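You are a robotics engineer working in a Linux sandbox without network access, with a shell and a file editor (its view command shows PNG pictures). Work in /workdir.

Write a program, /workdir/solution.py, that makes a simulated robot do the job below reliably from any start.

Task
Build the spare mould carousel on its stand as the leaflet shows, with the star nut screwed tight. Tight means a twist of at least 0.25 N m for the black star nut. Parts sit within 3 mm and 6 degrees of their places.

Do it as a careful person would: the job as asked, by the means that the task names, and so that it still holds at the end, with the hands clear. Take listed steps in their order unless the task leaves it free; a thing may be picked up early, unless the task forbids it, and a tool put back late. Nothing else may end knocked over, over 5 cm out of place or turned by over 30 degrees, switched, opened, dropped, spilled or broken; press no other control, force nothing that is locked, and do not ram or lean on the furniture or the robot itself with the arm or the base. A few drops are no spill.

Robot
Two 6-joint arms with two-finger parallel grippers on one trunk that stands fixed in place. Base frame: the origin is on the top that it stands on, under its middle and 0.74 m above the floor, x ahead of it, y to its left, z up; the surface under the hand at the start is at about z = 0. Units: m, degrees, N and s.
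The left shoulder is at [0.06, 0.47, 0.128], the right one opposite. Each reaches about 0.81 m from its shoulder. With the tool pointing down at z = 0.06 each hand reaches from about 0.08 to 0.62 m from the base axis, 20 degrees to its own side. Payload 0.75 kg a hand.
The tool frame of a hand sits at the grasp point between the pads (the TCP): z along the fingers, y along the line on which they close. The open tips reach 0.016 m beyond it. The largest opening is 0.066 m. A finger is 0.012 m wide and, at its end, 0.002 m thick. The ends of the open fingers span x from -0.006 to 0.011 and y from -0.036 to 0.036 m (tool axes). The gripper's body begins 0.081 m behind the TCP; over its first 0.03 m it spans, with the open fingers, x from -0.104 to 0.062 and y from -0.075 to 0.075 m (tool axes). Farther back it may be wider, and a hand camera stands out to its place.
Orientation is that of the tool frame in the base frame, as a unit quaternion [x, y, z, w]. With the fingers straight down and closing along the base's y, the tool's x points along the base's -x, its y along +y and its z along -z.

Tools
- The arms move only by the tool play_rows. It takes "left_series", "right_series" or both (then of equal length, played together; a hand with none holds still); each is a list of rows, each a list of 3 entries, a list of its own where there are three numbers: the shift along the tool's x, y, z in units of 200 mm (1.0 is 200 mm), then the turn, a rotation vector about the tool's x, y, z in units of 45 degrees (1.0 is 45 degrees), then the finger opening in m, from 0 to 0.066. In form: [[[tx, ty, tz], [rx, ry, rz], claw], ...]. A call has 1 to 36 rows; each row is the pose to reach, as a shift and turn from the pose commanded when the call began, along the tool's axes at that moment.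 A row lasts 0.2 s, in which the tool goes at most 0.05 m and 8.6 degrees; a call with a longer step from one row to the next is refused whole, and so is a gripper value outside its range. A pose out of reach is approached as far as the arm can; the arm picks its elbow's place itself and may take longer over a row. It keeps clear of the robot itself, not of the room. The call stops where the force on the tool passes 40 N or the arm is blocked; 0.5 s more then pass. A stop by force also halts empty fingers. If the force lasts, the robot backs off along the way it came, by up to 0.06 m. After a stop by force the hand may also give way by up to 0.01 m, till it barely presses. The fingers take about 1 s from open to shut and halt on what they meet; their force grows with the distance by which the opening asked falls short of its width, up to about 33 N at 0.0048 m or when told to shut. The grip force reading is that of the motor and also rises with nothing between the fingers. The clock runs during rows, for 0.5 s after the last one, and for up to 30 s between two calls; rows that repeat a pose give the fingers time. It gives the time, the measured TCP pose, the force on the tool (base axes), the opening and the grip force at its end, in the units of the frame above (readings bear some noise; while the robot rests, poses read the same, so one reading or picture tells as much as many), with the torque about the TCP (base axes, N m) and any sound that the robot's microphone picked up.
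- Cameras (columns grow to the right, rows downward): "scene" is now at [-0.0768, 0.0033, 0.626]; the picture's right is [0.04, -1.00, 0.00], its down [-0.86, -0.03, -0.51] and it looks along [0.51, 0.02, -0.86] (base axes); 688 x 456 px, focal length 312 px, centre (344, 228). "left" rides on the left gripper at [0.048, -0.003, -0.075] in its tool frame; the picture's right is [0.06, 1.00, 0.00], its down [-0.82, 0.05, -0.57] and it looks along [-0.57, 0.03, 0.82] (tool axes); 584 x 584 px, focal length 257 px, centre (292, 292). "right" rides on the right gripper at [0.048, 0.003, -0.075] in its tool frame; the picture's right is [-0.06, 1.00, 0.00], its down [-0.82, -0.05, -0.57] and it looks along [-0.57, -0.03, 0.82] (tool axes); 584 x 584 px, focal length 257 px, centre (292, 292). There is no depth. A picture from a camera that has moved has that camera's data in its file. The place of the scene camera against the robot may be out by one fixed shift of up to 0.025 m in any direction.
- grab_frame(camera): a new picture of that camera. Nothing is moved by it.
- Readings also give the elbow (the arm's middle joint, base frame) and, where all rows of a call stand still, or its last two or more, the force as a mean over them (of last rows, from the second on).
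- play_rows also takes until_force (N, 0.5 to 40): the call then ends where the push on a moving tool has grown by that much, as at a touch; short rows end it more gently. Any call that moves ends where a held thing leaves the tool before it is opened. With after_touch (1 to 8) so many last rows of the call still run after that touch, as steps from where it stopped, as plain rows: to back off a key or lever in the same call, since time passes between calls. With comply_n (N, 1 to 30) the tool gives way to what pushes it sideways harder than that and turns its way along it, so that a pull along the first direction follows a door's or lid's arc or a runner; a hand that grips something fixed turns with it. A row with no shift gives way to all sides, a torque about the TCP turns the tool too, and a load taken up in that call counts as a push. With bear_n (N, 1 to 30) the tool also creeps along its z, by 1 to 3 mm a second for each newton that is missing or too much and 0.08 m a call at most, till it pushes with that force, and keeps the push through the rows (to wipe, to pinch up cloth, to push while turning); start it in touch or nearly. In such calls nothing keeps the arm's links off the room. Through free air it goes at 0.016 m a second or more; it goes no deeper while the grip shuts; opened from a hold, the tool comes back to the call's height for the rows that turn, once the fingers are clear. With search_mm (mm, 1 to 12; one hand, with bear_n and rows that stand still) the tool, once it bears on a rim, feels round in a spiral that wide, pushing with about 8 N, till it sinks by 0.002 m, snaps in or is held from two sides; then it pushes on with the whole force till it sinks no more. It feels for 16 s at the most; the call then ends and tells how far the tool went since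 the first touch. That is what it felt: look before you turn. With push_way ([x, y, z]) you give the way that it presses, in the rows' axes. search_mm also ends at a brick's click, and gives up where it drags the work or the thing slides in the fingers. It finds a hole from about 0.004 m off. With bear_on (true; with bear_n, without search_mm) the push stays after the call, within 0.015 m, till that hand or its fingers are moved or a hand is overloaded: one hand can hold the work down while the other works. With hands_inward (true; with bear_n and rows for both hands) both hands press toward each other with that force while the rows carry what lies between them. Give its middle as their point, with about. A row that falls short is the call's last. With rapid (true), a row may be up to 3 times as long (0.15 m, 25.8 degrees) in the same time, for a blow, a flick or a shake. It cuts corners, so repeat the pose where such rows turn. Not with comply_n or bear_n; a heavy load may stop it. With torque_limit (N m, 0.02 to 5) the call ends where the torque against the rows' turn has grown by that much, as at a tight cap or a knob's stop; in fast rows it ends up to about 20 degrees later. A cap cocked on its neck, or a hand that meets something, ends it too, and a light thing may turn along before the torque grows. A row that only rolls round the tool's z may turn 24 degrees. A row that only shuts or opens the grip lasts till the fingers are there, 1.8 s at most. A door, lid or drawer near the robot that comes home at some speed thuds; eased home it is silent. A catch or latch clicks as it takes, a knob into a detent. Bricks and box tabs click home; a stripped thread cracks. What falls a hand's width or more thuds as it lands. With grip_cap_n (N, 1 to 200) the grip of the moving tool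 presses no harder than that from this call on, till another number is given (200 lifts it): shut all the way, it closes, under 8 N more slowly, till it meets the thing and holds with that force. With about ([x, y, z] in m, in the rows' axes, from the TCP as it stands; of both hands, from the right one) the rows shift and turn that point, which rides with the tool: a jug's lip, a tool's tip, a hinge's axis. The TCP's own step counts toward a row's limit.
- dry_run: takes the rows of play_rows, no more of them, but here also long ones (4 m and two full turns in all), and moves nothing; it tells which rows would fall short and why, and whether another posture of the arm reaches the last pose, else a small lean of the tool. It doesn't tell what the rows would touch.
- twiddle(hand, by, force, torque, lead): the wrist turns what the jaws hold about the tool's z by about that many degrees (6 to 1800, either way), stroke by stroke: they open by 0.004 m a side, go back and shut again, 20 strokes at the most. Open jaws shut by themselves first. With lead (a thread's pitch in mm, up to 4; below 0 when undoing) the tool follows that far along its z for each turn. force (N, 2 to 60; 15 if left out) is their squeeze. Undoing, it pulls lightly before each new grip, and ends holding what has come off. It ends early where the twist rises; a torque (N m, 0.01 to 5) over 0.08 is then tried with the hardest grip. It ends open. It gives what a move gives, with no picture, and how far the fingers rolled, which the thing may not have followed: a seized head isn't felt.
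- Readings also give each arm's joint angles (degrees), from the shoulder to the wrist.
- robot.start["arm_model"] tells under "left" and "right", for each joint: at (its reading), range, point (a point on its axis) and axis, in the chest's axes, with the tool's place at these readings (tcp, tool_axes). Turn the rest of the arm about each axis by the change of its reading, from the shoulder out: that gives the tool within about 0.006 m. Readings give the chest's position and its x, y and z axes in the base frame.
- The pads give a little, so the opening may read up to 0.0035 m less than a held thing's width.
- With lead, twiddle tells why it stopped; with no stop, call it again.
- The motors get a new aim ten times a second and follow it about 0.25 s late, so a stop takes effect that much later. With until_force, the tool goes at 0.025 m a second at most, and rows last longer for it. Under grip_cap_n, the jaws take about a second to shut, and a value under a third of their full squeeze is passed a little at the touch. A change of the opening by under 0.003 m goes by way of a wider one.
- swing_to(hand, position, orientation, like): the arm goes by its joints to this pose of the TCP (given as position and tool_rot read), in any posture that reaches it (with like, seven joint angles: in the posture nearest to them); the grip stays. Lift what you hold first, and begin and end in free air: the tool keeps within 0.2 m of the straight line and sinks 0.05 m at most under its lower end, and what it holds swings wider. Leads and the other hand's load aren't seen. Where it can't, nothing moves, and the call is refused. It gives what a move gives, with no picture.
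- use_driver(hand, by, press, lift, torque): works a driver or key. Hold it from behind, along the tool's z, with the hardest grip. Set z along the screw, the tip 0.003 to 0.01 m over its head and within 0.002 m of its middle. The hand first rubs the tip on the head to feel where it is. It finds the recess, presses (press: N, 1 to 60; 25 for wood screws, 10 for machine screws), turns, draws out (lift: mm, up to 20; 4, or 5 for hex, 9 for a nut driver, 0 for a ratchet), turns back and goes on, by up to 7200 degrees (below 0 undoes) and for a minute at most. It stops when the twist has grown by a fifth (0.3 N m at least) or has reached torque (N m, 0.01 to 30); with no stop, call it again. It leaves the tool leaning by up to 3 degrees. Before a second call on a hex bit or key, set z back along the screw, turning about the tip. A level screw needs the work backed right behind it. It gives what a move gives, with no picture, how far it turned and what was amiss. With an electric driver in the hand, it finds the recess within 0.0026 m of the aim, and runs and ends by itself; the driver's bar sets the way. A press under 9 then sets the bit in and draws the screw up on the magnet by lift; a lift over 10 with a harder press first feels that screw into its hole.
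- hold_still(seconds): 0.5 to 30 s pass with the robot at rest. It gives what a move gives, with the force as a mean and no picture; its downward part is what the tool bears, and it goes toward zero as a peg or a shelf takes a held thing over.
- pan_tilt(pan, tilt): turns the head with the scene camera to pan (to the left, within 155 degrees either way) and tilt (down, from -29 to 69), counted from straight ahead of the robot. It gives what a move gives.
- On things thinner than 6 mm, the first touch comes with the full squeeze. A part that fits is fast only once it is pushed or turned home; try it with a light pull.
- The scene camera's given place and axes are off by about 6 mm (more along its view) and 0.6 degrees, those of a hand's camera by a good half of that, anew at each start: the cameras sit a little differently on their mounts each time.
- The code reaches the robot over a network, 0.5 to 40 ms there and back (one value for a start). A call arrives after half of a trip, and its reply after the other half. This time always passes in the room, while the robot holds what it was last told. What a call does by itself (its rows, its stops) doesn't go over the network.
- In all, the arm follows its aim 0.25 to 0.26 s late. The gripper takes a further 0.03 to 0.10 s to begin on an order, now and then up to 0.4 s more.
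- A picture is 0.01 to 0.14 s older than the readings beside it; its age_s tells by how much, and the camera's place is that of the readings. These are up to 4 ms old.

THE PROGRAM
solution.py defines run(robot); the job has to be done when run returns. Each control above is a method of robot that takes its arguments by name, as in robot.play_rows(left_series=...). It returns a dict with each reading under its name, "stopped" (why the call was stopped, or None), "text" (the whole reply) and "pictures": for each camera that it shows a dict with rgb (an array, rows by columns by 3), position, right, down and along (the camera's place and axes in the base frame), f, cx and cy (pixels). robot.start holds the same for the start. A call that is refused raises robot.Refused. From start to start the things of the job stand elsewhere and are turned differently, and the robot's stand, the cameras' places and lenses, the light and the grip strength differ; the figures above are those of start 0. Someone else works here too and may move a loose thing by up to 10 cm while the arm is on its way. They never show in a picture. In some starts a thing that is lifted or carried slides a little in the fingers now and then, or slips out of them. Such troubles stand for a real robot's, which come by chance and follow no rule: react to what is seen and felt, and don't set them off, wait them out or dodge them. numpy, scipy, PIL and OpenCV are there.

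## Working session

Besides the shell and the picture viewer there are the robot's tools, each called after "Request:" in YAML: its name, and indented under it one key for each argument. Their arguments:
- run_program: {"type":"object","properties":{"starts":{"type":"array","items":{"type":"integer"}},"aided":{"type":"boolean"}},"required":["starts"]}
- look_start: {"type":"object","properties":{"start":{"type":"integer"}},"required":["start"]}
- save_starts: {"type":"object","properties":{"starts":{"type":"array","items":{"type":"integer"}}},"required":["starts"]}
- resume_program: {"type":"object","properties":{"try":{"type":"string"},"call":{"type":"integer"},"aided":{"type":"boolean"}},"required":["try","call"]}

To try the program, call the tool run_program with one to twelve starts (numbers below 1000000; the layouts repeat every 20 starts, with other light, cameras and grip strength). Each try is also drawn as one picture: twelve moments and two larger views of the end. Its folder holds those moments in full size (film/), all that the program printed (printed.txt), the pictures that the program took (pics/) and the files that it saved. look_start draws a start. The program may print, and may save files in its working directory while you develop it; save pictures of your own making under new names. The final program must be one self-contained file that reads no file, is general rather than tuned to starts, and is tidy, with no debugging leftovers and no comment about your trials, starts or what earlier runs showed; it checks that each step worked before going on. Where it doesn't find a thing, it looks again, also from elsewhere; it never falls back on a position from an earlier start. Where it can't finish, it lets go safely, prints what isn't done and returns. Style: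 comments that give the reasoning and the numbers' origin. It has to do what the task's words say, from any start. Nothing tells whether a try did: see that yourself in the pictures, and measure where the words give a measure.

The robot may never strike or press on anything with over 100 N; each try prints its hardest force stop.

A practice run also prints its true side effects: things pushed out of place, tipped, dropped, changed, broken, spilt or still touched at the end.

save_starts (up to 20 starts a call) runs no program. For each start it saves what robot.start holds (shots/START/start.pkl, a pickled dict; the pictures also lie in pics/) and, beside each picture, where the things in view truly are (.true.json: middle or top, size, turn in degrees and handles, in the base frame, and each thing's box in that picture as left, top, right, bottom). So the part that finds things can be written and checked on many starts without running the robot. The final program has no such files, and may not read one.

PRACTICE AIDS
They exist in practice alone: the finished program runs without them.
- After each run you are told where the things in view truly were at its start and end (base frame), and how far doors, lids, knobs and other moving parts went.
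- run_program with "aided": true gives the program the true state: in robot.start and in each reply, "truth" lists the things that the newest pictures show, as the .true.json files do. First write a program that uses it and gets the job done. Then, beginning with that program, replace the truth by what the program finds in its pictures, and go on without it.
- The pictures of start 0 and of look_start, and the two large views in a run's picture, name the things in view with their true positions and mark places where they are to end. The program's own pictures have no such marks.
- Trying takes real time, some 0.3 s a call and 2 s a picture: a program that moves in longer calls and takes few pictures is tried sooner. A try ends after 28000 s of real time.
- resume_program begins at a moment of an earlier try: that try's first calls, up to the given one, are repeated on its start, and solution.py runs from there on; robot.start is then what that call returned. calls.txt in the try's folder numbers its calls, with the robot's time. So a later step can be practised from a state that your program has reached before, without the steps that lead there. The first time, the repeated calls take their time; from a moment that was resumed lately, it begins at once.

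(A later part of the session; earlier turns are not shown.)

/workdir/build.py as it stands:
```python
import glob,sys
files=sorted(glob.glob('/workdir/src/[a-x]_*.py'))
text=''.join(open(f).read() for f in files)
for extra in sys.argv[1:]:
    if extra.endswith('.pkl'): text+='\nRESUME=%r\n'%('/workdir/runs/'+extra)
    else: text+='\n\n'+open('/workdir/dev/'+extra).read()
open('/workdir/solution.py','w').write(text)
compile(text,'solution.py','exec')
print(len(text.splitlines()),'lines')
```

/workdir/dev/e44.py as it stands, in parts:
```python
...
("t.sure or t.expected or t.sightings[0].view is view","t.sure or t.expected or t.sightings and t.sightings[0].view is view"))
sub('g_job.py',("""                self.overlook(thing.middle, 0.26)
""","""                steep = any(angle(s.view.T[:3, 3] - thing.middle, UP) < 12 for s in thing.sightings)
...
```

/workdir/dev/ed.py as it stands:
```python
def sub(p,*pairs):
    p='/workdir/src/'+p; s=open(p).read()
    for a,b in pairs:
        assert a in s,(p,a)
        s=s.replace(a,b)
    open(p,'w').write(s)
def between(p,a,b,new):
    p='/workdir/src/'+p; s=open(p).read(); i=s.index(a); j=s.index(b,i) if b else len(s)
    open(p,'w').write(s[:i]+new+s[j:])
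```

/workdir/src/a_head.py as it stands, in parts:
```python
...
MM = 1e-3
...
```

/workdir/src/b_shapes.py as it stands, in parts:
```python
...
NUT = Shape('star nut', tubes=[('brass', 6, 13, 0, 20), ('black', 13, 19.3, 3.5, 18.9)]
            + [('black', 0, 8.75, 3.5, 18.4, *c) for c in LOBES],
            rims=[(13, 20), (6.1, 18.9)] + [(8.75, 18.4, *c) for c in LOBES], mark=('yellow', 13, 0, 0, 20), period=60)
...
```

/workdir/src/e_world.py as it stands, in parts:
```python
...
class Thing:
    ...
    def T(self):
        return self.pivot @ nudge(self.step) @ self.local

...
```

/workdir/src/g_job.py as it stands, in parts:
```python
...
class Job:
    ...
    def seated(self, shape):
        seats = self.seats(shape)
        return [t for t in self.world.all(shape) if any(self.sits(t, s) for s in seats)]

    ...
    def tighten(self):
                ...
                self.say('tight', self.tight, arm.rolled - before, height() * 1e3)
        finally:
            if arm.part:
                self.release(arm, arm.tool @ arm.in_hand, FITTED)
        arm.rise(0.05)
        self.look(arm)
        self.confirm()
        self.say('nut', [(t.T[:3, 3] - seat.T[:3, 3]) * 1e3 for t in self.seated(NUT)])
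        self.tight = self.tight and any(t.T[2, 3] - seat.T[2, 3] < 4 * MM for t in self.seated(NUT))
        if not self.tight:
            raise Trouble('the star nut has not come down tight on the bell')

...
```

```bash
cd /workdir/runs && for s in 81 86 88 87; do echo "== $s"; grep -E 'PLAN|TROUBLE|SEARCH|STRUCK|placed F|MISS|>>|tight|nut \[a|cpu|REFUSED' 018_start$s/log.txt | grep -v 'torque_limit.: 0.2}' | cut -c1-190; done
```

```text
== 81
 26 PLAN ejector [ 0.39 -0.03  0.01] right tilt 65 cost 4.334 [ 0.06 -0.24  0.  ]
 39 PLAN ejector [ 0.32 -0.02  0.02] right tilt 65 cost 4.468 [ 0.34 -0.26  0.  ]
 53 PLAN thrust ring [0.59 0.39 0.  ] left tilt 25 cost 3.673 final
 61    MISS left 5.749 load 0.14
 73 PLAN index plate [0.18 0.21 0.02] left tilt 0 cost 0.2654 final
 94 PLAN cup mould [ 0.15 -0.14  0.02] left tilt 15 cost 0.4351 final
112 PLAN cup mould [ 0.28 -0.21  0.02] right tilt 15 cost 0.5854 final
128    MISS right 5.508 load 0
129 PLAN cup mould [0.1  0.02 0.02] left tilt 30 cost 0.9648 final
145 PLAN cup mould [ 0.47 -0.16  0.02] right tilt 30 cost 2.916 final
154    MISS right 7.564 load 0.06
194 PLAN cup mould [ 0.5  -0.38  0.02] right tilt 30 cost 2.898 final
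214    MISS right 6.814 load 0
215 PLAN ejector [ 0.17 -0.29  0.01] right tilt 35 cost 2.536 final
230 PLAN ejector [ 0.08 -0.22  0.01] right tilt 45 cost 2.545 final
245    MISS right 5.276 load 0
246 PLAN ejector [ 0.36 -0.24  0.01] right tilt 55 cost 3.08 final
263    MISS right 5.094 load 0
264 placed False [0. 0. 0. 0. 0. 0.]
267 PLAN ejector [ 0.26 -0.1   0.01] right tilt 65 cost 5.943 final
288 placed False [0. 0. 0. 0. 0. 0.]
291 PLAN ejector [ 0.3  -0.37  0.01] right tilt 90 cost 7.323 [ 0.22 -0.22  0.  ]
305 PLAN ejector [ 0.2  -0.2   0.01] right tilt 55 cost 2.98 final
320 placed False [0. 0. 0. 0. 0. 0.]
322 PLAN clamp bell [ 0.56 -0.27  0.02] right tilt 30 cost 1.833 final
353 PLAN star nut [0.43 0.16 0.01] left tilt 0 cost 2.102 final
415    >> play_rows {'torque_limit': 0.48} stopped in row 11 (left hand): the torque grew by the amount asked; the commanded pose is now the measured one | left joints allow a turn about the
415 tight True 15.93 0.3668
418 nut [array([-0.29,  0.35,  1.4 ])]
421 cpu 182 time 1026
== 86
 26 PLAN cup mould [ 0.41 -0.04  0.02] right tilt 15 cost 0.8499 [ 0.2 -0.2  0. ]
 40 PLAN ejector [ 0.29 -0.02  0.01] right tilt 55 cost 6.02 [ 0.1  -0.29  0.  ]
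 53 PLAN thrust ring [0.45 0.1  0.  ] left tilt 25 cost 3.649 final
 69 PLAN index plate [0.14 0.27 0.02] left tilt 0 cost 0.3626 final
 71 TROUBLE the index plate is not where it was
 71 SEARCH ['index plate']
 75 PLAN index plate [0.06 0.32 0.02] left tilt 25 cost 0.9162 final
 81 TROUBLE no free way
 90 PLAN index plate [0.1  0.24 0.02] left tilt 0 cost 0.2674 final
 97    MISS left 5.48 load 0.45
107 PLAN cup mould [ 0.16 -0.07  0.02] left tilt 15 cost 0.2099 final
120    MISS left 6.721 load 0
121 PLAN cup mould [0.15 0.04 0.02] left tilt 15 cost 0.237 final
136 PLAN cup mould [ 0.28 -0.12  0.02] right tilt 15 cost 0.5549 final
151 PLAN cup mould [ 0.2  -0.2   0.02] left tilt 45 cost 1.479 final
167 PLAN cup mould [ 0.32 -0.22  0.02] left tilt 60 cost 2.302 final
184 PLAN ejector [ 0.1  -0.26  0.01] right tilt 35 cost 2.837 final
203 PLAN ejector [ 0.09 -0.16  0.01] right tilt 90 cost 5.037 [ 0.16 -0.19  0.  ]
216 PLAN ejector [ 0.16 -0.16  0.01] right tilt 45 cost 2.581 final
223    MISS right 12.03 load 0.08
235 PLAN ejector [ 0.58 -0.29  0.01] right tilt 90 cost 6.142 [ 0.36 -0.18  0.  ]
247 PLAN ejector [ 0.34 -0.16  0.01] right tilt 35 cost 2.829 final
262 PLAN ejector [ 0.52 -0.34  0.01] right tilt 90 cost 6.723 [ 0.34 -0.22  0.  ]
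276 PLAN ejector [ 0.32 -0.2   0.01] right tilt 45 cost 2.804 final
292 PLAN ejector [ 0.38 -0.36  0.01] right tilt 77 cost 8.136 [ 0.3  -0.22  0.  ]
300 TROUBLE the ejector cannot be set as it is held
306 placed False [0. 0. 0. 0. 0. 0.]
306 SEARCH ['ejector']
310 PLAN ejector [ 0.31 -0.19  0.01] right tilt 45 cost 2.958 final
327 PLAN clamp bell [ 0.46 -0.21  0.02] right tilt 30 cost 1.699 final
346 PLAN star nut [0.56 0.38 0.01] left tilt 0 cost 3.967 final
404    >> play_rows {'torque_limit': 0.48} stopped in row 13 (left hand): the torque grew by the amount asked; the commanded pose is now the measured one | left joints allow a turn about the
404 tight True 20.38 2.017
407 nut [array([-0.69, -0.38,  1.63])]
410 cpu 234.2 time 1056
== 88
 26 PLAN ejector [ 0.29 -0.01  0.01] right tilt 90 cost 6.076 [ 0.4  -0.22  0.  ]
 39 PLAN star nut [0.42 0.1  0.01] left tilt 0 cost 1.417 [0.42 0.32 0.  ]
 54 PLAN thrust ring [0.53 0.33 0.  ] left tilt 12 cost 3.448 final
 72 PLAN index plate [0.22 0.21 0.02] left tilt 0 cost 0.2735 final
 78    >> play_rows {} stopped in row 9 (left hand): the held thing left the tool; the commanded pose is now the measured one | left joints allow a turn about the tool's z of: [160.0, -180.0
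 78 TROUBLE the index plate has slipped out of the fingers
 80 SEARCH ['index plate']
 84 PLAN index plate [0.22 0.21 0.02] left tilt 0 cost 0.2879 final
103    MISS left 5.977 load 0
104 PLAN cup mould [ 0.16 -0.01  0.02] left tilt 15 cost 0.2165 final
118 PLAN cup mould [ 0.2  -0.12  0.02] left tilt 15 cost 0.3775 final
119    MISS left 5.822 load 0
138    MISS left 5.186 load 0.06
146    MISS left 5.394 load 0
147 PLAN cup mould [ 0.57 -0.27  0.02] right tilt 15 cost 0.5272 final
163    MISS right 5.566 load 0
164 PLAN cup mould [ 0.32 -0.11  0.02] right tilt 30 cost 2.488 final
184    MISS right 8.632 load 0.06
206 PLAN cup mould [ 0.21 -0.42  0.02] right tilt 30 cost 3.161 final
218    MISS right 11.31 load 0.06
227    MISS right 9.037 load 0
228 PLAN ejector [ 0.23 -0.23  0.01] right tilt 45 cost 2.907 final
238    MISS right 5.938 load 0.08
247    MISS right 5.712 load 0.08
271 placed False [0. 0. 0. 0. 0. 0.]
275 PLAN ejector [ 0.38 -0.2   0.01] right tilt 55 cost 3.549 final
286    MISS right 5.294 load 0.08
288    MISS right 5.46 load 0.08
295 placed False [0. 0. 0. 0. 0. 0.]
298 PLAN ejector [ 0.04 -0.18  0.01] left tilt -55 cost 6.812 final
317 PLAN ejector [ 0.58 -0.38  0.01] right tilt 90 cost 6.29 [ 0.36 -0.22  0.  ]
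333 PLAN ejector [ 0.34 -0.2   0.01] right tilt 45 cost 2.806 final
349 placed False [0. 0. 0. 0. 0. 0.]
351 PLAN ejector [ 0.4  -0.35  0.01] right tilt 90 cost 7.42 [ 0.36 -0.22  0.  ]
363 PLAN ejector [ 0.34 -0.2   0.01] right tilt 45 cost 2.82 final
379 PLAN clamp bell [ 0.42 -0.1   0.02] right tilt 30 cost 1.732 final
399 PLAN star nut [0.42 0.32 0.01] left tilt 0 cost 0.5736 final
402 TROUBLE the star nut is not where it was
404 PLAN star nut [0.46 0.38 0.01] left tilt 0 cost 0.2304 final
464    >> play_rows {'torque_limit': 0.48} stopped in row 16 (left hand): the torque grew by the amount asked; the commanded pose is now the measured one | left joints allow a turn about the
464 tight True 25.77 3.059
467 nut [array([-1.35, -0.99,  2.96])]
470 cpu 194.1 time 1123
== 87
 25 PLAN ejector [0.37 0.   0.01] right tilt 65 cost 4.277 [ 0.3  -0.27  0.  ]
 41 PLAN star nut [0.35 0.16 0.01] left tilt 0 cost 0.5106 [0.36 0.24 0.  ]
 44 TROUBLE the star nut is not where it was
 46 PLAN thrust ring [0.35 0.37 0.01] left tilt 25 cost 3.394 final
 56    MISS left 5.218 load 0.14
 65 PLAN index plate [0.16 0.22 0.02] left tilt 0 cost 0.2707 final
 85 PLAN cup mould [0.13 0.01 0.02] left tilt 15 cost 0.252 final
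100 PLAN cup mould [ 0.2  -0.16  0.02] left tilt 30 cost 0.5363 final
113    MISS left 5.811 load 0
114 PLAN cup mould [ 0.05 -0.22  0.02] right tilt 0 cost 0.6773 final
130 PLAN cup mould [ 0.2  -0.38  0.02] right tilt -15 cost 0.8971 final
146 PLAN cup mould [ 0.61 -0.21  0.02] right tilt 30 cost 4.621 final
158    MISS right 9.597 load 0.06
166    MISS right 7.135 load 0
167 PLAN ejector [ 0.34 -0.19  0.01] right tilt 45 cost 2.839 final
183 PLAN ejector [ 0.29 -0.11  0.01] right tilt 55 cost 3.11 final
209 placed False [0. 0. 0. 0. 0. 0.]
212 PLAN ejector [ 0.3  -0.24  0.01] right tilt 65 cost 3.481 final
228 placed False [0. 0. 0. 0. 0. 0.]
230 PLAN ejector [ 0.09 -0.11  0.01] right tilt 65 cost 4.285 final
239    MISS right 5.476 load 0.08
247 placed False [0. 0. 0. 0. 0. 0.]
250 PLAN ejector [ 0.57 -0.37  0.01] right tilt 90 cost 6.192 [ 0.29 -0.2   0.  ]
264 PLAN ejector [ 0.32 -0.2   0.01] right tilt 45 cost 2.896 final
282 PLAN clamp bell [ 0.44 -0.15  0.02] right tilt 30 cost 1.86 final
317 PLAN star nut [0.44 0.14 0.01] left tilt 0 cost 2.333 final
381    >> play_rows {'torque_limit': 0.48} stopped in row 13 (left hand): the torque grew by the amount asked; the commanded pose is now the measured one | left joints allow a turn about the
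381 tight True 17.74 0.9583
384 nut [array([-0.5 , -0.04,  1.25])]
387 cpu 170.5 time 971.3
```

View /workdir/runs/018_start88/film.png

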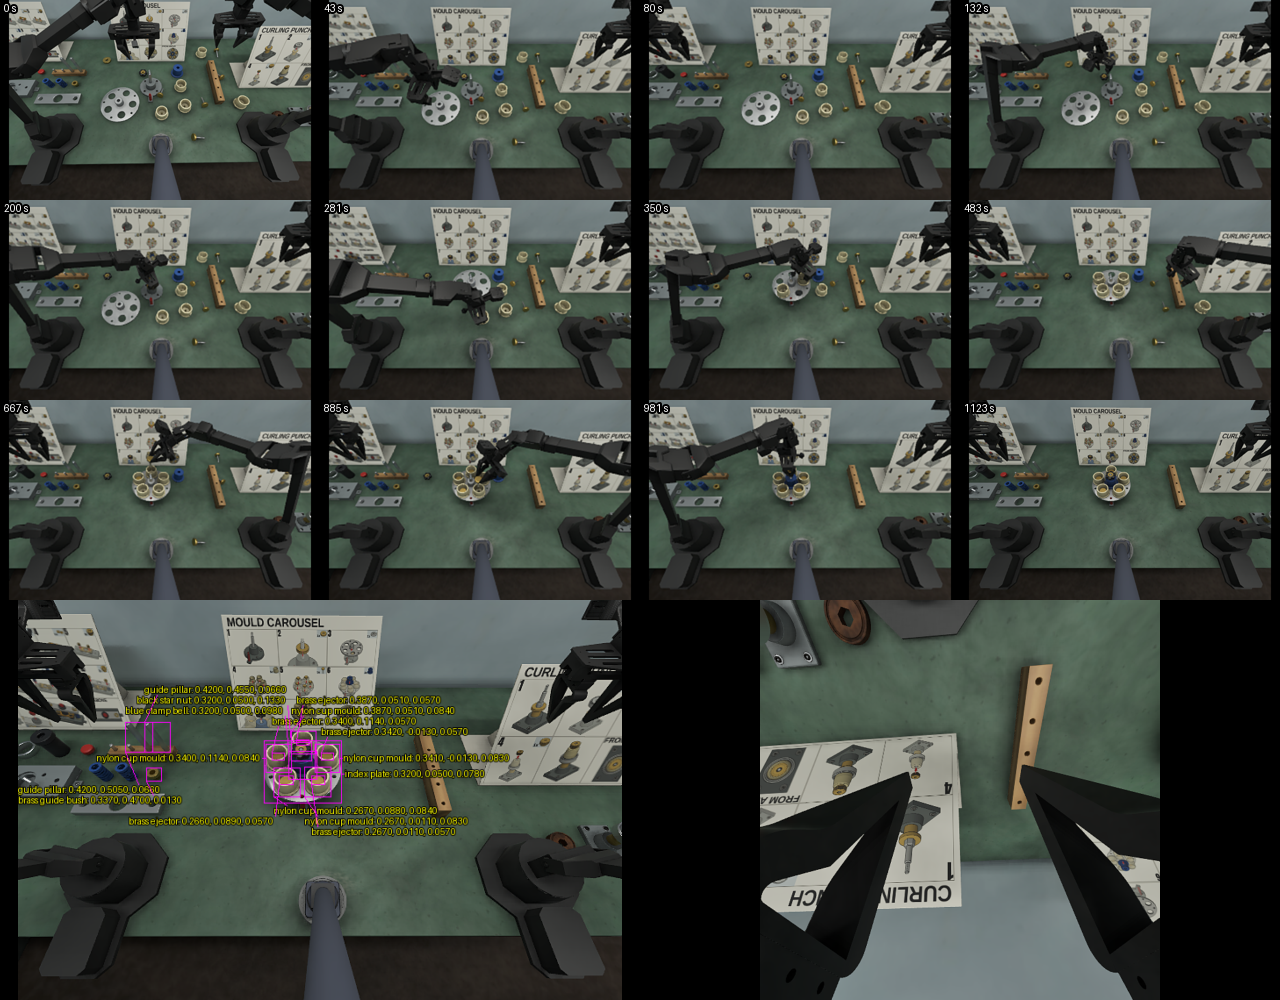

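```bash
cd /workdir/runs && awk '$1>=69 && $1<=90' 018_start86/log.txt | cut -c1-220; echo; awk '$1>=292 && $1<=310' 018_start86/log.txt | cut -c1-220; echo; awk '$1>=145 && $1<=194' 018_start81/log.txt | cut -c1-200
```

```text
 69   look left step [-0.02 -0.13 -0.06 -0.29  0.08 -0.21] st9/1 mo9/1 ri9/0 | map 16
 69 placed True [-0.01  0.12 -0.2   0.04 -0.43 -0.48]
 69 PLAN index plate [0.14 0.27 0.02] left tilt 0 cost 0.3626 final
 71   look left step [ 0.06 -0.07  0.   -0.17 -0.31 -0.16]  | map 15
 71 TROUBLE the index plate is not where it was
 71 SEARCH ['index plate']
 73   look left step [ 0.03 -0.07  0.07 -0.   -0.2  -0.46] pl9/0 | map 16
 75   look left step [-0.05 -0.08  0.07 -0.46 -0.04 -0.56] pl8/0 | map 16
 75 PLAN index plate [0.06 0.32 0.02] left tilt 25 cost 0.9162 final
 77   look left step [ 0.02  0.03  0.02  0.21 -0.13  0.12] pl7/0 | map 16
 77 pick index plate moved [ 0.19 -0.12  0.01] room 1.124
 79 at [0.02 0.13 0.19]
 80 grip 0.0395
 81 TROUBLE no free way
 83 held (0.71, 0.94, array([-0.52, -0.09,  1.87, -0.05,  0.24, -5.31]))
 83   look left step [0. 0. 0. 0. 0. 0.]  | map 15
 85 held (0.97, 0.95, array([ 0.06,  0.3 ,  2.22, -0.52,  0.36, -0.27]))
 85   look left step [0. 0. 0. 0. 0. 0.]  | map 15
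 87 sinks -0.5 [-0.44 -0.31  0.4 ]
 90   look left step [ 0.02  0.    0.01  0.   -0.15  0.08] pl9/0 | map 16
 90 placed True [ 0.02  0.   -0.08 -0.28  0.11  0.04]
 90 PLAN index plate [0.1  0.24 0.02] left tilt 0 cost 0.2674 final

292   look right step [-0.09 -0.04 -0.04 -0.07  0.23 -0.09] mo9/0 mo9/1 mo9/0 mo9/1 mo8/1 ej10/0 | map 16
292 placed True [-0.05  0.03 -2.21  0.18  0.12  0.1 ]
292 PLAN ejector [ 0.38 -0.36  0.01] right tilt 77 cost 8.136 [ 0.3  -0.22  0.  ]
294   look right step [ 0.07 -0.09  0.01 -0.61 -0.64 -0.32] ra9/1 ej8/1 | map 16
294 pick ejector moved [-0.15  0.18 -0.56] room 0.3358
296 at [ 0.07  0.13 -1.52]
297 grip 0.0069
300 held (0.92, 0.5, array([  3.47,  46.04,   0.57, -28.68,   0.49,  24.48]))
300   look right step [0. 0. 0. 0. 0. 0.]  | map 15
300 TROUBLE the ejector cannot be set as it is held
302 held (0.86, 0.5, array([ 0.21,  0.36,  0.11, -0.3 , -0.04,  0.08]))
302   look right step [0. 0. 0. 0. 0. 0.]  | map 15
303 sinks -0.5 [-0.5   0.22 -0.41]
306   look right step [0. 0. 0. 0. 0. 0.]  | map 15
306 placed False [0. 0. 0. 0. 0. 0.]
306 SEARCH ['ejector']
308   look right step [ 0.02 -0.   -0.04 -0.45 -0.06  0.27] ra9/1 be9/1 mo9/1 mo9/0 ej6/0 | map 16
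310   look right step [ 0.02 -0.03  0.01 -0.29  0.07  0.1 ] ra10/1 ej6/6 | map 16
310 PLAN ejector [ 0.31 -0.19  0.01] right tilt 45 cost 2.958 final

145   look left step [ 0.04 -0.03  0.07 -0.28 -0.39 -0.01] pl9/2 mo6/2 mo9/0 | map 16
145 placed True [-0.4  -0.08  2.49  0.26 -0.17  0.93]
145 PLAN cup mould [ 0.47 -0.16  0.02] right tilt 30 cost 2.916 final
148   look right step [-0.02 -0.01 -0.01 -0.09 -0.02  0.04] mo9/0 | map 16
148 pick cup mould moved [0.01 0.01 0.03] room 1.03
151 at [1.09 0.02 0.51]
152 grip 0.0545
154    MISS right 7.564 load 0.06
155 held (0.96, 0.96, array([ 0.14, -0.01, -0.06, -0.25,  0.23,  0.16]))
155   look right step [0. 0. 0. 0. 0. 0.]  | map 15
158 sinks -1 [-0.1  -0.06  4.  ]
160 held (0.98, 0.96, array([-0.03,  0.  ,  0.  ,  0.  , -0.02,  0.01]))
160   look right step [0. 0. 0. 0. 0. 0.]  | map 15
163 sinks -1 [ 0.05 -0.42  3.64]
165 held (0.96, 0.96, array([-0.01,  0.03, -0.01, -0.02,  0.01, -0.01]))
165   look right step [0. 0. 0. 0. 0. 0.]  | map 15
172 sinks -1 [1.18 1.18 6.07]
174 held (0.95, 0.96, array([-0.02,  0.01,  0.  , -0.01, -0.02,  0.01]))
174   look right step [0. 0. 0. 0. 0. 0.]  | map 15
178 sinks -1 [0.7  0.73 5.73]
180 held (0.96, 0.96, array([-0.03,  0.  ,  0.  , -0.  , -0.01, -0.01]))
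180   look right step [0. 0. 0. 0. 0. 0.]  | map 15
185 sinks -1 [0.35 1.37 5.62]
187 held (0.96, 0.96, array([-0.01,  0.02, -0.  , -0.01, -0.01,  0.01]))
187   look right step [0. 0. 0. 0. 0. 0.]  | map 15
191 sinks -1 [-0.24  0.    0.16]
194   look right step [-0.   -0.   -0.   -0.01  0.03  0.02] mo9/0 | map 16
194 placed True [-0.16  0.06  0.89 -0.28 -0.27 -0.19]
194 PLAN cup mould [ 0.5  -0.38  0.02] right tilt 30 cost 2.898 final
```

```bash
cd /workdir/runs && awk '$1>=164 && $1<=275' 018_start88/log.txt | cut -c1-170;  awk '$1>=72 && $1<=84' 018_start88/log.txt | cut -c1-420
```

```text
164   look right step [ 0.08  0.09 -0.1  -0.07 -0.68  0.02] be9/2 mo9/1 pl8/2 mo9/1 mo9/1 mo9/0 | map 16
164 placed True [-0.03  0.06  1.95  0.64  0.89  0.05]
164 PLAN cup mould [ 0.32 -0.11  0.02] right tilt 30 cost 2.488 final
166   look right step [ 0.07 -0.06  0.06  0.11  0.09  0.15] be7/3 mo9/1 st8/2 mo9/1 mo8/2 | map 16
166 pick cup mould moved [-0.03 -0.04  0.02] room 1.232
169 at [-0.5   0.54 -0.42]
170 grip 0.0551
173 held (0.98, 0.98, array([-0.21,  0.07, -0.05, -0.14,  0.02,  0.16]))
173   look right step [-0.02  0.01 -0.01 -0.04 -0.39 -0.28] mo9/1 | map 15
181 sinks -1 [0.79 1.28 5.19]
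183 held (0.96, 0.97, array([-0.9 , -0.61,  0.02,  0.41, -0.59,  0.09]))
183   look right step [ 0.    0.   -0.01  0.01 -0.15 -0.16] mo9/0 | map 15
184    MISS right 8.632 load 0.06
190 sinks -1 [0.23 1.38 5.94]
192 held (0.98, 0.97, array([-0.03,  0.01, -0.01, -0.  , -0.02,  0.01]))
192   look right step [0. 0. 0. 0. 0. 0.]  | map 15
199 sinks -1 [-0.73 -0.63  3.46]
201 held (0.98, 0.98, array([-0.  ,  0.01, -0.  , -0.01,  0.01, -0.  ]))
201   look right step [-0.01 -0.01 -0.01 -0.04 -0.12  0.16] mo9/0 | map 15
203 sinks -1 [-0.49  0.19  1.63]
206   look right step [ 0.04 -0.   -0.01 -0.   -0.18 -0.03] mo9/0 | map 16
206 placed True [-0.    0.03  0.45 -0.12  0.11  0.11]
206 PLAN cup mould [ 0.21 -0.42  0.02] right tilt 30 cost 3.161 final
209   look right step [-0.06  0.02  0.    0.26  0.24  0.5 ] mo9/1 | map 16
209 pick cup mould moved [-0.29  0.34  0.03] room 0.9056
214 at [0.69 0.18 0.66]
215 grip 0.0549
218    MISS right 11.31 load 0.06
219 held (0.99, 1.0, array([-0.76, -1.35, -0.42,  0.58, -0.93, -0.28]))
219   look right step [-0.06  0.13 -0.01 -0.66  0.17 -0.41] mo9/1 mo9/1 | map 15
225 sinks -1 [0.95 0.5  0.57]
227    MISS right 9.037 load 0
228   look right step [-0.05 -0.09  0.06  0.07 -0.13 -0.25] mo9/2 mo9/2 mo9/1 mo9/0 | map 16
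228 placed True [ 0.03 -0.09  0.4  -0.48 -0.33  0.02]
228 PLAN ejector [ 0.23 -0.23  0.01] right tilt 45 cost 2.907 final
230   look right step [ 0.06  0.02  0.06  0.07 -0.21  0.32] ra9/1 ej8/2 | map 16
230 pick ejector moved [-0.06  0.17  2.08] room 1.19
232 at [ 0.98 -0.11  0.11]
233 grip 0.032
237 held (0.98, 0.69, array([ 0.18, -0.48, -0.03, -0.7 ,  0.07,  0.41]))
237   look right step [ 0.02  0.04 -0.02 -0.35 -0.15 -0.29] mo9/1 | map 15
238    MISS right 5.938 load 0.08
241 sinks 42 [ 0.88  1.75 47.69]
243 held (0.99, 0.58, array([-0.06,  0.87, -0.02, -1.09, -0.14,  0.1 ]))
243   look right step [ 0.06  0.05 -0.01 -0.31 -0.27 -0.26] mo9/0 | map 15
246 sinks 42 [-0.21  0.15 45.61]
247    MISS right 5.712 load 0.08
248 held (0.98, 0.58, array([-0.12,  0.44,  0.01, -0.38, -0.07,  0.02]))
248   look right step [ 0.03  0.05  0.01 -0.24 -0.15 -0.21] mo9/0 | map 15
255 sinks 42 [ 0.74  6.16 51.  ]
257 held (0.96, 0.66, array([-0.01, -0.  ,  0.  , -0.04, -0.02,  0.02]))
257   look right step [ 0.05  0.03 -0.02 -0.33 -0.18  0.06] mo9/0 | map 15
261 sinks 42 [-1.96  4.24 50.97]
263 held (0.98, 0.66, array([-0.  ,  0.06, -0.  , -0.09,  0.  ,  0.01]))
263   look right step [ 0.01 -0.01 -0.01 -0.27 -0.25  0.15] mo9/0 | map 15
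267 sinks 42 [-1.46 -1.98 44.76]
268 sinks 37 [ 0.19 -1.05 39.05]
271   look right step [ 0.02 -0.03 -0.02 -0.18  0.02  0.01] mo9/0 | map 16
271 placed False [0. 0. 0. 0. 0. 0.]
275   look left step [-0.01  0.03  0.06  0.18  0.66 -0.14] pl9/1 mo8/1 mo9/2 mo9/2 mo8/4 mo8/1 ej10/0 | map 16
275 PLAN ejector [ 0.38 -0.2   0.01] right tilt 55 cost 3.549 final
 72   look left step [-0.02 -0.05 -0.08 -0.23  0.59 -0.45] mo9/1 st8/2 ri10/0 | map 16
 72 placed True [-0.07 -0.   -3.9  -0.1  -0.01 -0.16]
 72 PLAN index plate [0.22 0.21 0.02] left tilt 0 cost 0.2735 final
 74   look left step [-0.08 -0.05  0.02 -0.35 -0.25 -0.49] pl9/0 st8/2 ri9/1 | map 16
 74 pick index plate moved [-0.05 -0.12  0.07] room 2.562
 76 at [-0.05  0.85 -1.28]
 77 grip 0.0399
 78    >> play_rows {} stopped in row 9 (left hand): the held thing left the tool; the commanded pose is now the measured one | left joints allow a turn about the tool's z of: [160.0, -180.0] / stopped in row 9 (left hand): the held thing left the tool; the commanded pose is now the measured one
 78 TROUBLE the index plate has slipped out of the fingers
 80 SEARCH ['index plate']
 82   look left step [-0.   -0.08  0.04  0.08  0.04 -0.43] st9/2 ri10/0 pl9/1 | map 16
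 84   look left step [ 0.1  -0.02 -0.06  0.05  0.18 -0.04] pl9/1 | map 16
 84 PLAN index plate [0.22 0.21 0.02] left tilt 0 cost 0.2879 final
```

```bash
cd /workdir/dev && python3 - <<'E'
from ed import *
sub('g_job.py',("t.T[2, 3] - seat.T[2, 3] < 4 * MM for t in self.seated(NUT))","t.T[2, 3] - seat.T[2, 3] < 5.5 * MM for t in self.seated(NUT))"))
E
cd /workdir && python3 build.py dbg.py
```

```text
2095 lines
```

Request:
run_program:
  starts: [95,92,97,98,99,84]
  aided: true

```text
start 95: the program ran to its end; ended at 1130 s after 449 calls; force stops 0; side effects: none; picture: runs/019_start95/film.png
truly, at the start (base frame, m): brass thrust ring middle [0.445, 0.138, 0.005], turned -137.0 degrees; index plate middle [0.233, 0.183, 0.019], turned 108.0 degrees; nylon cup mould middle [0.208, -0.477, 0.024], turned 153.0 degrees; brass ejector middle [0.121, -0.33, 0.011], turned 134.0 degrees; nylon cup mould middle [0.032, -0.2, 0.024], turned 7.0 degrees; brass ejector middle [0.243, -0.028, 0.016], turned 172.0 degrees; nylon cup mould middle [0.357, -0.151, 0.024], turned 91.0 degrees; brass ejector middle [0.487, -0.277, 0.011], turned 158.0 degrees; nylon cup mould middle [0.617, -0.303, 0.024], turned 23.0 degrees; brass ejector middle [0.444, -0.079, 0.011], turned -14.0 degrees; nylon cup mould middle [0.162, -0.058, 0.024], turned 44.0 degrees; brass ejector middle [0.348, -0.434, 0.011], turned 92.0 degrees; blue clamp bell middle [0.39, -0.268, 0.025], turned 105.0 degrees; black star nut middle [0.446, 0.297, 0.01], turned 15.0 degrees; guide pillar middle [0.42, 0.455, 0.066], turned -90.0 degrees; guide pillar middle [0.42, 0.405, 0.066], turned -90.0 degrees
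truly, at the end (base frame, m): index plate middle [0.32, 0.0, 0.079], turned 54.0 degrees; nylon cup mould middle [0.341, 0.062, 0.084], turned -5.0 degrees; brass ejector middle [0.341, 0.062, 0.057], turned 138.0 degrees; nylon cup mould middle [0.387, 0.0, 0.084], turned 169.0 degrees; brass ejector middle [0.387, 0.0, 0.057], turned -30.0 degrees; nylon cup mould middle [0.34, -0.063, 0.084], turned 94.0 degrees; brass ejector middle [0.34, -0.063, 0.057], turned -97.0 degrees; nylon cup mould middle [0.266, -0.038, 0.084], turned 59.0 degrees; brass ejector middle [0.266, -0.038, 0.057], turned -111.0 degrees; nylon cup mould middle [0.267, 0.039, 0.084], turned 52.0 degrees; brass ejector middle [0.267, 0.04, 0.057], turned -169.0 degrees; blue clamp bell middle [0.32, 0.0, 0.098], turned 149.0 degrees; black star nut middle [0.32, 0.0, 0.141], turned 135.0 degrees; guide pillar middle [0.42, 0.405, 0.066], turned -90.0 degrees; guide pillar middle [0.42, 0.455, 0.066], turned -90.0 degrees; blue die spring middle [0.337, 0.49, 0.025], turned -90.0 degrees
Trying again: the ejector has slipped out of the fingers.
Trying again: the index plate has slipped out of the fingers.
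Trying again: no free way.
Trying again: something holds the right arm back.
Trying again: something holds the right arm back.
Trying again: the ejector has slipped out of the fingers.
Trying again: the ejector has slipped out of the fingers.
Trying again: no free way.
Trying again: there is no way to take the star nut.
Trying again: there is no way to take the star nut.
Trying again: there is no way to take the star nut.
Trying again: there is no way to take the star nut.
Trying again: there is no way to take the star nut.
Trying again: there is no way to take the star nut.
Trying again: there is no way to take the star nut.
Trying again: there is no way to take the star nut.
Trying again: there is no way to take the star nut.
Trying again: there is no way to take the star nut.
Trying again: there is no way to take the star nut.
Trying again: there is no way to take the star nut.
Trying again: there is no way to take the star nut.
Trying again: there is no way to take the star nut.
Trying again: there is no way to take the star nut.
Not done: the star nut is not tight.

start 92: the program ran to its end; ended at 1110 s after 429 calls; force stops 0; side effects: none; picture: runs/019_start92/film.png
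truly, at the start (base frame, m): brass thrust ring middle [0.469, 0.387, 0.005], turned 83.0 degrees; index plate middle [0.211, 0.185, 0.019], turned -6.0 degrees; nylon cup mould middle [0.289, -0.175, 0.024], turned -111.0 degrees; brass ejector middle [0.272, -0.344, 0.011], turned -73.0 degrees; nylon cup mould middle [0.127, 0.013, 0.024], turned 161.0 degrees; brass ejector middle [0.149, -0.137, 0.011], turned 23.0 degrees; nylon cup mould middle [0.256, -0.06, 0.024], turned -102.0 degrees; brass ejector middle [0.135, -0.328, 0.011], turned -31.0 degrees; nylon cup mould middle [0.379, -0.369, 0.024], turned 42.0 degrees; brass ejector middle [0.063, -0.246, 0.011], turned 87.0 degrees; nylon cup mould middle [0.371, -0.05, 0.024], turned 53.0 degrees; brass ejector middle [0.458, -0.182, 0.011], turned 32.0 degrees; blue clamp bell middle [0.511, -0.37, 0.025], turned 9.0 degrees; black star nut middle [0.423, 0.167, 0.01], turned 34.0 degrees; carousel leaflet middle [0.613, 0.055, 0.133], turned -92.0 degrees
truly, at the end (base frame, m): index plate middle [0.32, 0.05, 0.078], turned -18.0 degrees; nylon cup mould middle [0.386, 0.05, 0.084], turned -159.0 degrees; brass ejector middle [0.387, 0.05, 0.057], turned -147.0 degrees; nylon cup mould middle [0.267, 0.089, 0.083], turned -173.0 degrees; brass ejector middle [0.267, 0.012, 0.057], turned 79.0 degrees; nylon cup mould middle [0.34, -0.013, 0.084], turned -84.0 degrees; brass ejector middle [0.341, 0.114, 0.057], turned 121.0 degrees; nylon cup mould middle [0.341, 0.113, 0.084], turned -180.0 degrees; brass ejector middle [0.267, 0.089, 0.057], turned 124.0 degrees; nylon cup mould middle [0.266, 0.012, 0.083], turned 37.0 degrees; brass ejector middle [0.34, -0.013, 0.057], turned 74.0 degrees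; blue clamp bell middle [0.32, 0.05, 0.098], turned 106.0 degrees; black star nut middle [0.32, 0.05, 0.133], turned -128.0 degrees; guide pillar middle [0.42, 0.455, 0.066], turned -90.0 degrees; guide pillar middle [0.42, 0.505, 0.066], turned -90.0 degrees; brass guide bush middle [0.337, 0.47, 0.013], turned -90.0 degrees
The carousel is built and its nut is tight.

start 97: the program ran to its end; ended at 1147 s after 475 calls; force stops 0; side effects: none; picture: runs/019_start97/film.png
truly, at the start (base frame, m): brass thrust ring middle [0.373, 0.163, 0.005], turned -133.0 degrees; index plate middle [0.177, 0.264, 0.019], turned 34.0 degrees; nylon cup mould middle [0.105, -0.023, 0.024], turned -28.0 degrees; brass ejector middle [0.419, -0.366, 0.011], turned 8.0 degrees; nylon cup mould middle [0.159, -0.198, 0.024], turned -177.0 degrees; brass ejector middle [0.363, -0.205, 0.011], turned 63.0 degrees; nylon cup mould middle [0.405, -0.021, 0.024], turned -26.0 degrees; brass ejector middle [0.239, -0.249, 0.011], turned 112.0 degrees; nylon cup mould middle [0.21, -0.407, 0.024], turned -174.0 degrees; brass ejector middle [0.29, -0.062, 0.011], turned -91.0 degrees; nylon cup mould middle [0.466, -0.121, 0.024], turned -93.0 degrees; brass ejector middle [0.591, -0.305, 0.011], turned -55.0 degrees; blue clamp bell middle [0.536, -0.222, 0.025], turned -178.0 degrees; black star nut middle [0.454, 0.105, 0.01], turned -76.0 degrees; carousel leaflet middle [0.614, 0.05, 0.133], turned -90.0 degrees; guide pillar middle [0.42, 0.455, 0.066], turned -90.0 degrees
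truly, at the end (base frame, m): index plate middle [0.32, 0.05, 0.078], turned 54.0 degrees; nylon cup mould middle [0.385, 0.051, 0.084], turned 11.0 degrees; brass ejector middle [0.267, 0.01, 0.057], turned 97.0 degrees; nylon cup mould middle [0.266, 0.011, 0.083], turned 153.0 degrees; brass ejector middle [0.267, 0.089, 0.057], turned -155.0 degrees; nylon cup mould middle [0.34, -0.013, 0.083], turned -27.0 degrees; brass ejector middle [0.34, 0.113, 0.057], turned -172.0 degrees; nylon cup mould middle [0.266, 0.089, 0.084], turned 68.0 degrees; brass ejector middle [0.385, 0.051, 0.057], turned 143.0 degrees; nylon cup mould middle [0.34, 0.113, 0.084], turned -15.0 degrees; brass ejector middle [0.341, -0.013, 0.057], turned 82.0 degrees; blue clamp bell middle [0.32, 0.051, 0.098], turned -120.0 degrees; black star nut middle [0.32, 0.05, 0.133], turned 51.0 degrees; guide pillar middle [0.42, 0.455, 0.066], turned -90.0 degrees; guide pillar middle [0.42, 0.505, 0.066], turned -90.0 degrees; brass guide bush middle [0.337, 0.47, 0.013], turned -90.0 degrees
Trying again: the star nut has slipped out of the fingers.
Trying again: something holds the right arm back.
Trying again: row 2 steps farther than a row can; nothing moved.
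The carousel is built and its nut is tight.

start 98: the program ran to its end; ended at 420 s after 181 calls; force stops 0; side effects: none; picture: runs/019_start98/film.png
truly, at the start (base frame, m): brass thrust ring middle [0.457, 0.323, 0.005], turned -101.0 degrees; index plate middle [0.244, 0.158, 0.019], turned 26.0 degrees; nylon cup mould middle [0.245, -0.175, 0.024], turned -90.0 degrees; brass ejector middle [0.298, -0.251, 0.011], turned 73.0 degrees; nylon cup mould middle [0.134, -0.092, 0.024], turned 115.0 degrees; brass ejector middle [0.032, -0.226, 0.011], turned -102.0 degrees; nylon cup mould middle [0.208, -0.458, 0.024], turned 92.0 degrees; brass ejector middle [0.324, -0.438, 0.011], turned -159.0 degrees; nylon cup mould middle [0.344, -0.146, 0.024], turned 50.0 degrees; brass ejector middle [0.118, -0.347, 0.011], turned -127.0 degrees; nylon cup mould middle [0.438, 0.012, 0.024], turned -168.0 degrees; brass ejector middle [0.469, -0.432, 0.011], turned -146.0 degrees; blue clamp bell middle [0.617, -0.316, 0.025], turned 137.0 degrees; black star nut middle [0.422, 0.186, 0.01], turned -174.0 degrees; guide pillar middle [0.42, 0.455, 0.066], turned -90.0 degrees; guide pillar middle [0.42, 0.405, 0.066], turned -90.0 degrees
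truly, at the end (base frame, m): index plate middle [0.32, 0.0, 0.079], turned 54.0 degrees; nylon cup mould middle [0.267, -0.039, 0.084], turned -111.0 degrees; brass ejector middle [0.298, -0.251, 0.011], turned 73.0 degrees; nylon cup mould middle [0.341, 0.062, 0.084], turned 140.0 degrees; brass ejector middle [0.032, -0.226, 0.011], turned -102.0 degrees; nylon cup mould middle [0.218, -0.456, 0.024], turned 91.0 degrees; brass ejector middle [0.324, -0.438, 0.011], turned -159.0 degrees; nylon cup mould middle [0.341, -0.063, 0.084], turned 52.0 degrees; brass ejector middle [0.118, -0.347, 0.011], turned -127.0 degrees; nylon cup mould middle [0.267, 0.038, 0.084], turned 172.0 degrees; brass ejector middle [0.469, -0.432, 0.011], turned -146.0 degrees; blue clamp bell middle [0.617, -0.316, 0.025], turned 137.0 degrees; black star nut middle [0.422, 0.186, 0.01], turned -174.0 degrees; worn curling die middle [0.135, -0.635, 0.008], turned -78.0 degrees; guide pillar middle [0.42, 0.405, 0.066], turned -90.0 degrees; guide pillar middle [0.42, 0.455, 0.066], turned -90.0 degrees
Trying again: something holds the right arm back.
Trying again: no free way.
Trying again: no free way.
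Trying again: no free way.
Trying again: no free way.
Trying again: no free way.
Trying again: no free way.
Trying again: no free way.
Trying again: no free way.
Trying again: no free way.
Trying again: no free way.
Trying again: no free way.
Trying again: no free way.
Trying again: no free way.
Trying again: no free way.
The arm is not parked: no free way.
Not done: 1 x cup mould not set; 5 x ejector not set; 1 x clamp bell not set; 1 x star nut not set; the star nut is not tight.

start 99: the program ran to its end; ended at 1013 s after 389 calls; force stops 0; side effects: none; picture: runs/019_start99/film.png
truly, at the start (base frame, m): brass thrust ring middle [0.555, 0.382, 0.005], turned -134.0 degrees; index plate middle [0.177, 0.225, 0.019], turned 161.0 degrees; nylon cup mould middle [0.463, -0.154, 0.024], turned 95.0 degrees; brass ejector middle [0.324, -0.198, 0.011], turned -88.0 degrees; nylon cup mould middle [0.227, -0.158, 0.024], turned -97.0 degrees; brass ejector middle [0.3, -0.347, 0.011], turned 91.0 degrees; nylon cup mould middle [0.374, -0.052, 0.024], turned -18.0 degrees; brass ejector middle [0.144, -0.204, 0.011], turned -26.0 degrees; nylon cup mould middle [0.435, 0.142, 0.024], turned 160.0 degrees; brass ejector middle [0.445, -0.397, 0.011], turned -170.0 degrees; nylon cup mould middle [0.216, -0.022, 0.024], turned 118.0 degrees; brass ejector middle [0.194, -0.397, 0.011], turned 77.0 degrees; blue clamp bell middle [0.559, -0.232, 0.025], turned -82.0 degrees; black star nut middle [0.437, 0.309, 0.01], turned -64.0 degrees; carousel leaflet middle [0.614, 0.05, 0.133], turned -90.0 degrees
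truly, at the end (base frame, m): index plate middle [0.32, 0.05, 0.078], turned -162.0 degrees; nylon cup mould middle [0.386, 0.05, 0.083], turned 100.0 degrees; brass ejector middle [0.341, 0.113, 0.057], turned 164.0 degrees; nylon cup mould middle [0.341, -0.012, 0.083], turned -53.0 degrees; brass ejector middle [0.267, 0.09, 0.057], turned -111.0 degrees; nylon cup mould middle [0.267, 0.012, 0.084], turned -10.0 degrees; brass ejector middle [0.341, -0.013, 0.057], turned -174.0 degrees; nylon cup mould middle [0.341, 0.113, 0.084], turned -174.0 degrees; brass ejector middle [0.385, 0.049, 0.057], turned -179.0 degrees; nylon cup mould middle [0.267, 0.089, 0.084], turned 128.0 degrees; brass ejector middle [0.267, 0.012, 0.057], turned 103.0 degrees; blue clamp bell middle [0.32, 0.051, 0.098], turned -29.0 degrees; black star nut middle [0.32, 0.05, 0.133], turned -93.0 degrees; guide pillar middle [0.42, 0.455, 0.066], turned -90.0 degrees; guide pillar middle [0.42, 0.505, 0.066], turned -90.0 degrees; brass guide bush middle [0.337, 0.47, 0.013], turned -90.0 degrees
The carousel is built and its nut is tight.

start 84: the program ran to its end; ended at 1015 s after 385 calls; force stops 0; side effects: none; picture: runs/019_start84/film.png
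truly, at the start (base frame, m): brass thrust ring middle [0.476, 0.356, 0.005], turned -160.0 degrees; index plate middle [0.2, 0.185, 0.019], turned -137.0 degrees; nylon cup mould middle [0.436, 0.104, 0.024], turned 124.0 degrees; brass ejector middle [0.123, -0.292, 0.011], turned -51.0 degrees; nylon cup mould middle [0.439, -0.285, 0.024], turned -34.0 degrees; brass ejector middle [0.556, -0.428, 0.011], turned 38.0 degrees; nylon cup mould middle [0.614, -0.333, 0.024], turned 91.0 degrees; brass ejector middle [0.353, -0.144, 0.011], turned -161.0 degrees; nylon cup mould middle [0.336, -0.239, 0.024], turned -73.0 degrees; brass ejector middle [0.222, -0.171, 0.011], turned 118.0 degrees; nylon cup mould middle [0.445, -0.041, 0.024], turned -102.0 degrees; brass ejector middle [0.181, -0.42, 0.011], turned -2.0 degrees; blue clamp bell middle [0.239, -0.068, 0.025], turned 143.0 degrees; black star nut middle [0.492, 0.223, 0.01], turned -102.0 degrees; curling punch leaflet middle [0.404, -0.7, 0.133], turned -90.0 degrees; carousel leaflet middle [0.61, -0.057, 0.133], turned -91.0 degrees
truly, at the end (base frame, m): index plate middle [0.32, 0.0, 0.079], turned -162.0 degrees; nylon cup mould middle [0.341, 0.063, 0.084], turned 146.0 degrees; brass ejector middle [0.266, 0.039, 0.057], turned 126.0 degrees; nylon cup mould middle [0.341, -0.063, 0.084], turned -10.0 degrees; brass ejector middle [0.34, -0.063, 0.057], turned -156.0 degrees; nylon cup mould middle [0.386, 0.0, 0.084], turned 166.0 degrees; brass ejector middle [0.386, 0.001, 0.057], turned 88.0 degrees; nylon cup mould middle [0.267, 0.039, 0.084], turned 28.0 degrees; brass ejector middle [0.267, -0.038, 0.057], turned 57.0 degrees; nylon cup mould middle [0.267, -0.038, 0.084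], turned -144.0 degrees; brass ejector middle [0.341, 0.063, 0.057], turned 141.0 degrees; blue clamp bell middle [0.32, 0.0, 0.098], turned -178.0 degrees; black star nut middle [0.32, 0.0, 0.141], turned 136.0 degrees; carousel leaflet middle [0.612, -0.056, 0.133], turned -91.0 degrees; curling punch leaflet middle [0.404, -0.7, 0.133], turned -90.0 degrees; worn curling die middle [0.135, -0.635, 0.008], turned -78.0 degrees
Trying again: the cup mould is not where it was.
  r = _umath_linalg.det(a, signature=signature)
    raise LinAlgError("SVD did not converge")
numpy.linalg.LinAlgError: SVD did not converge
```

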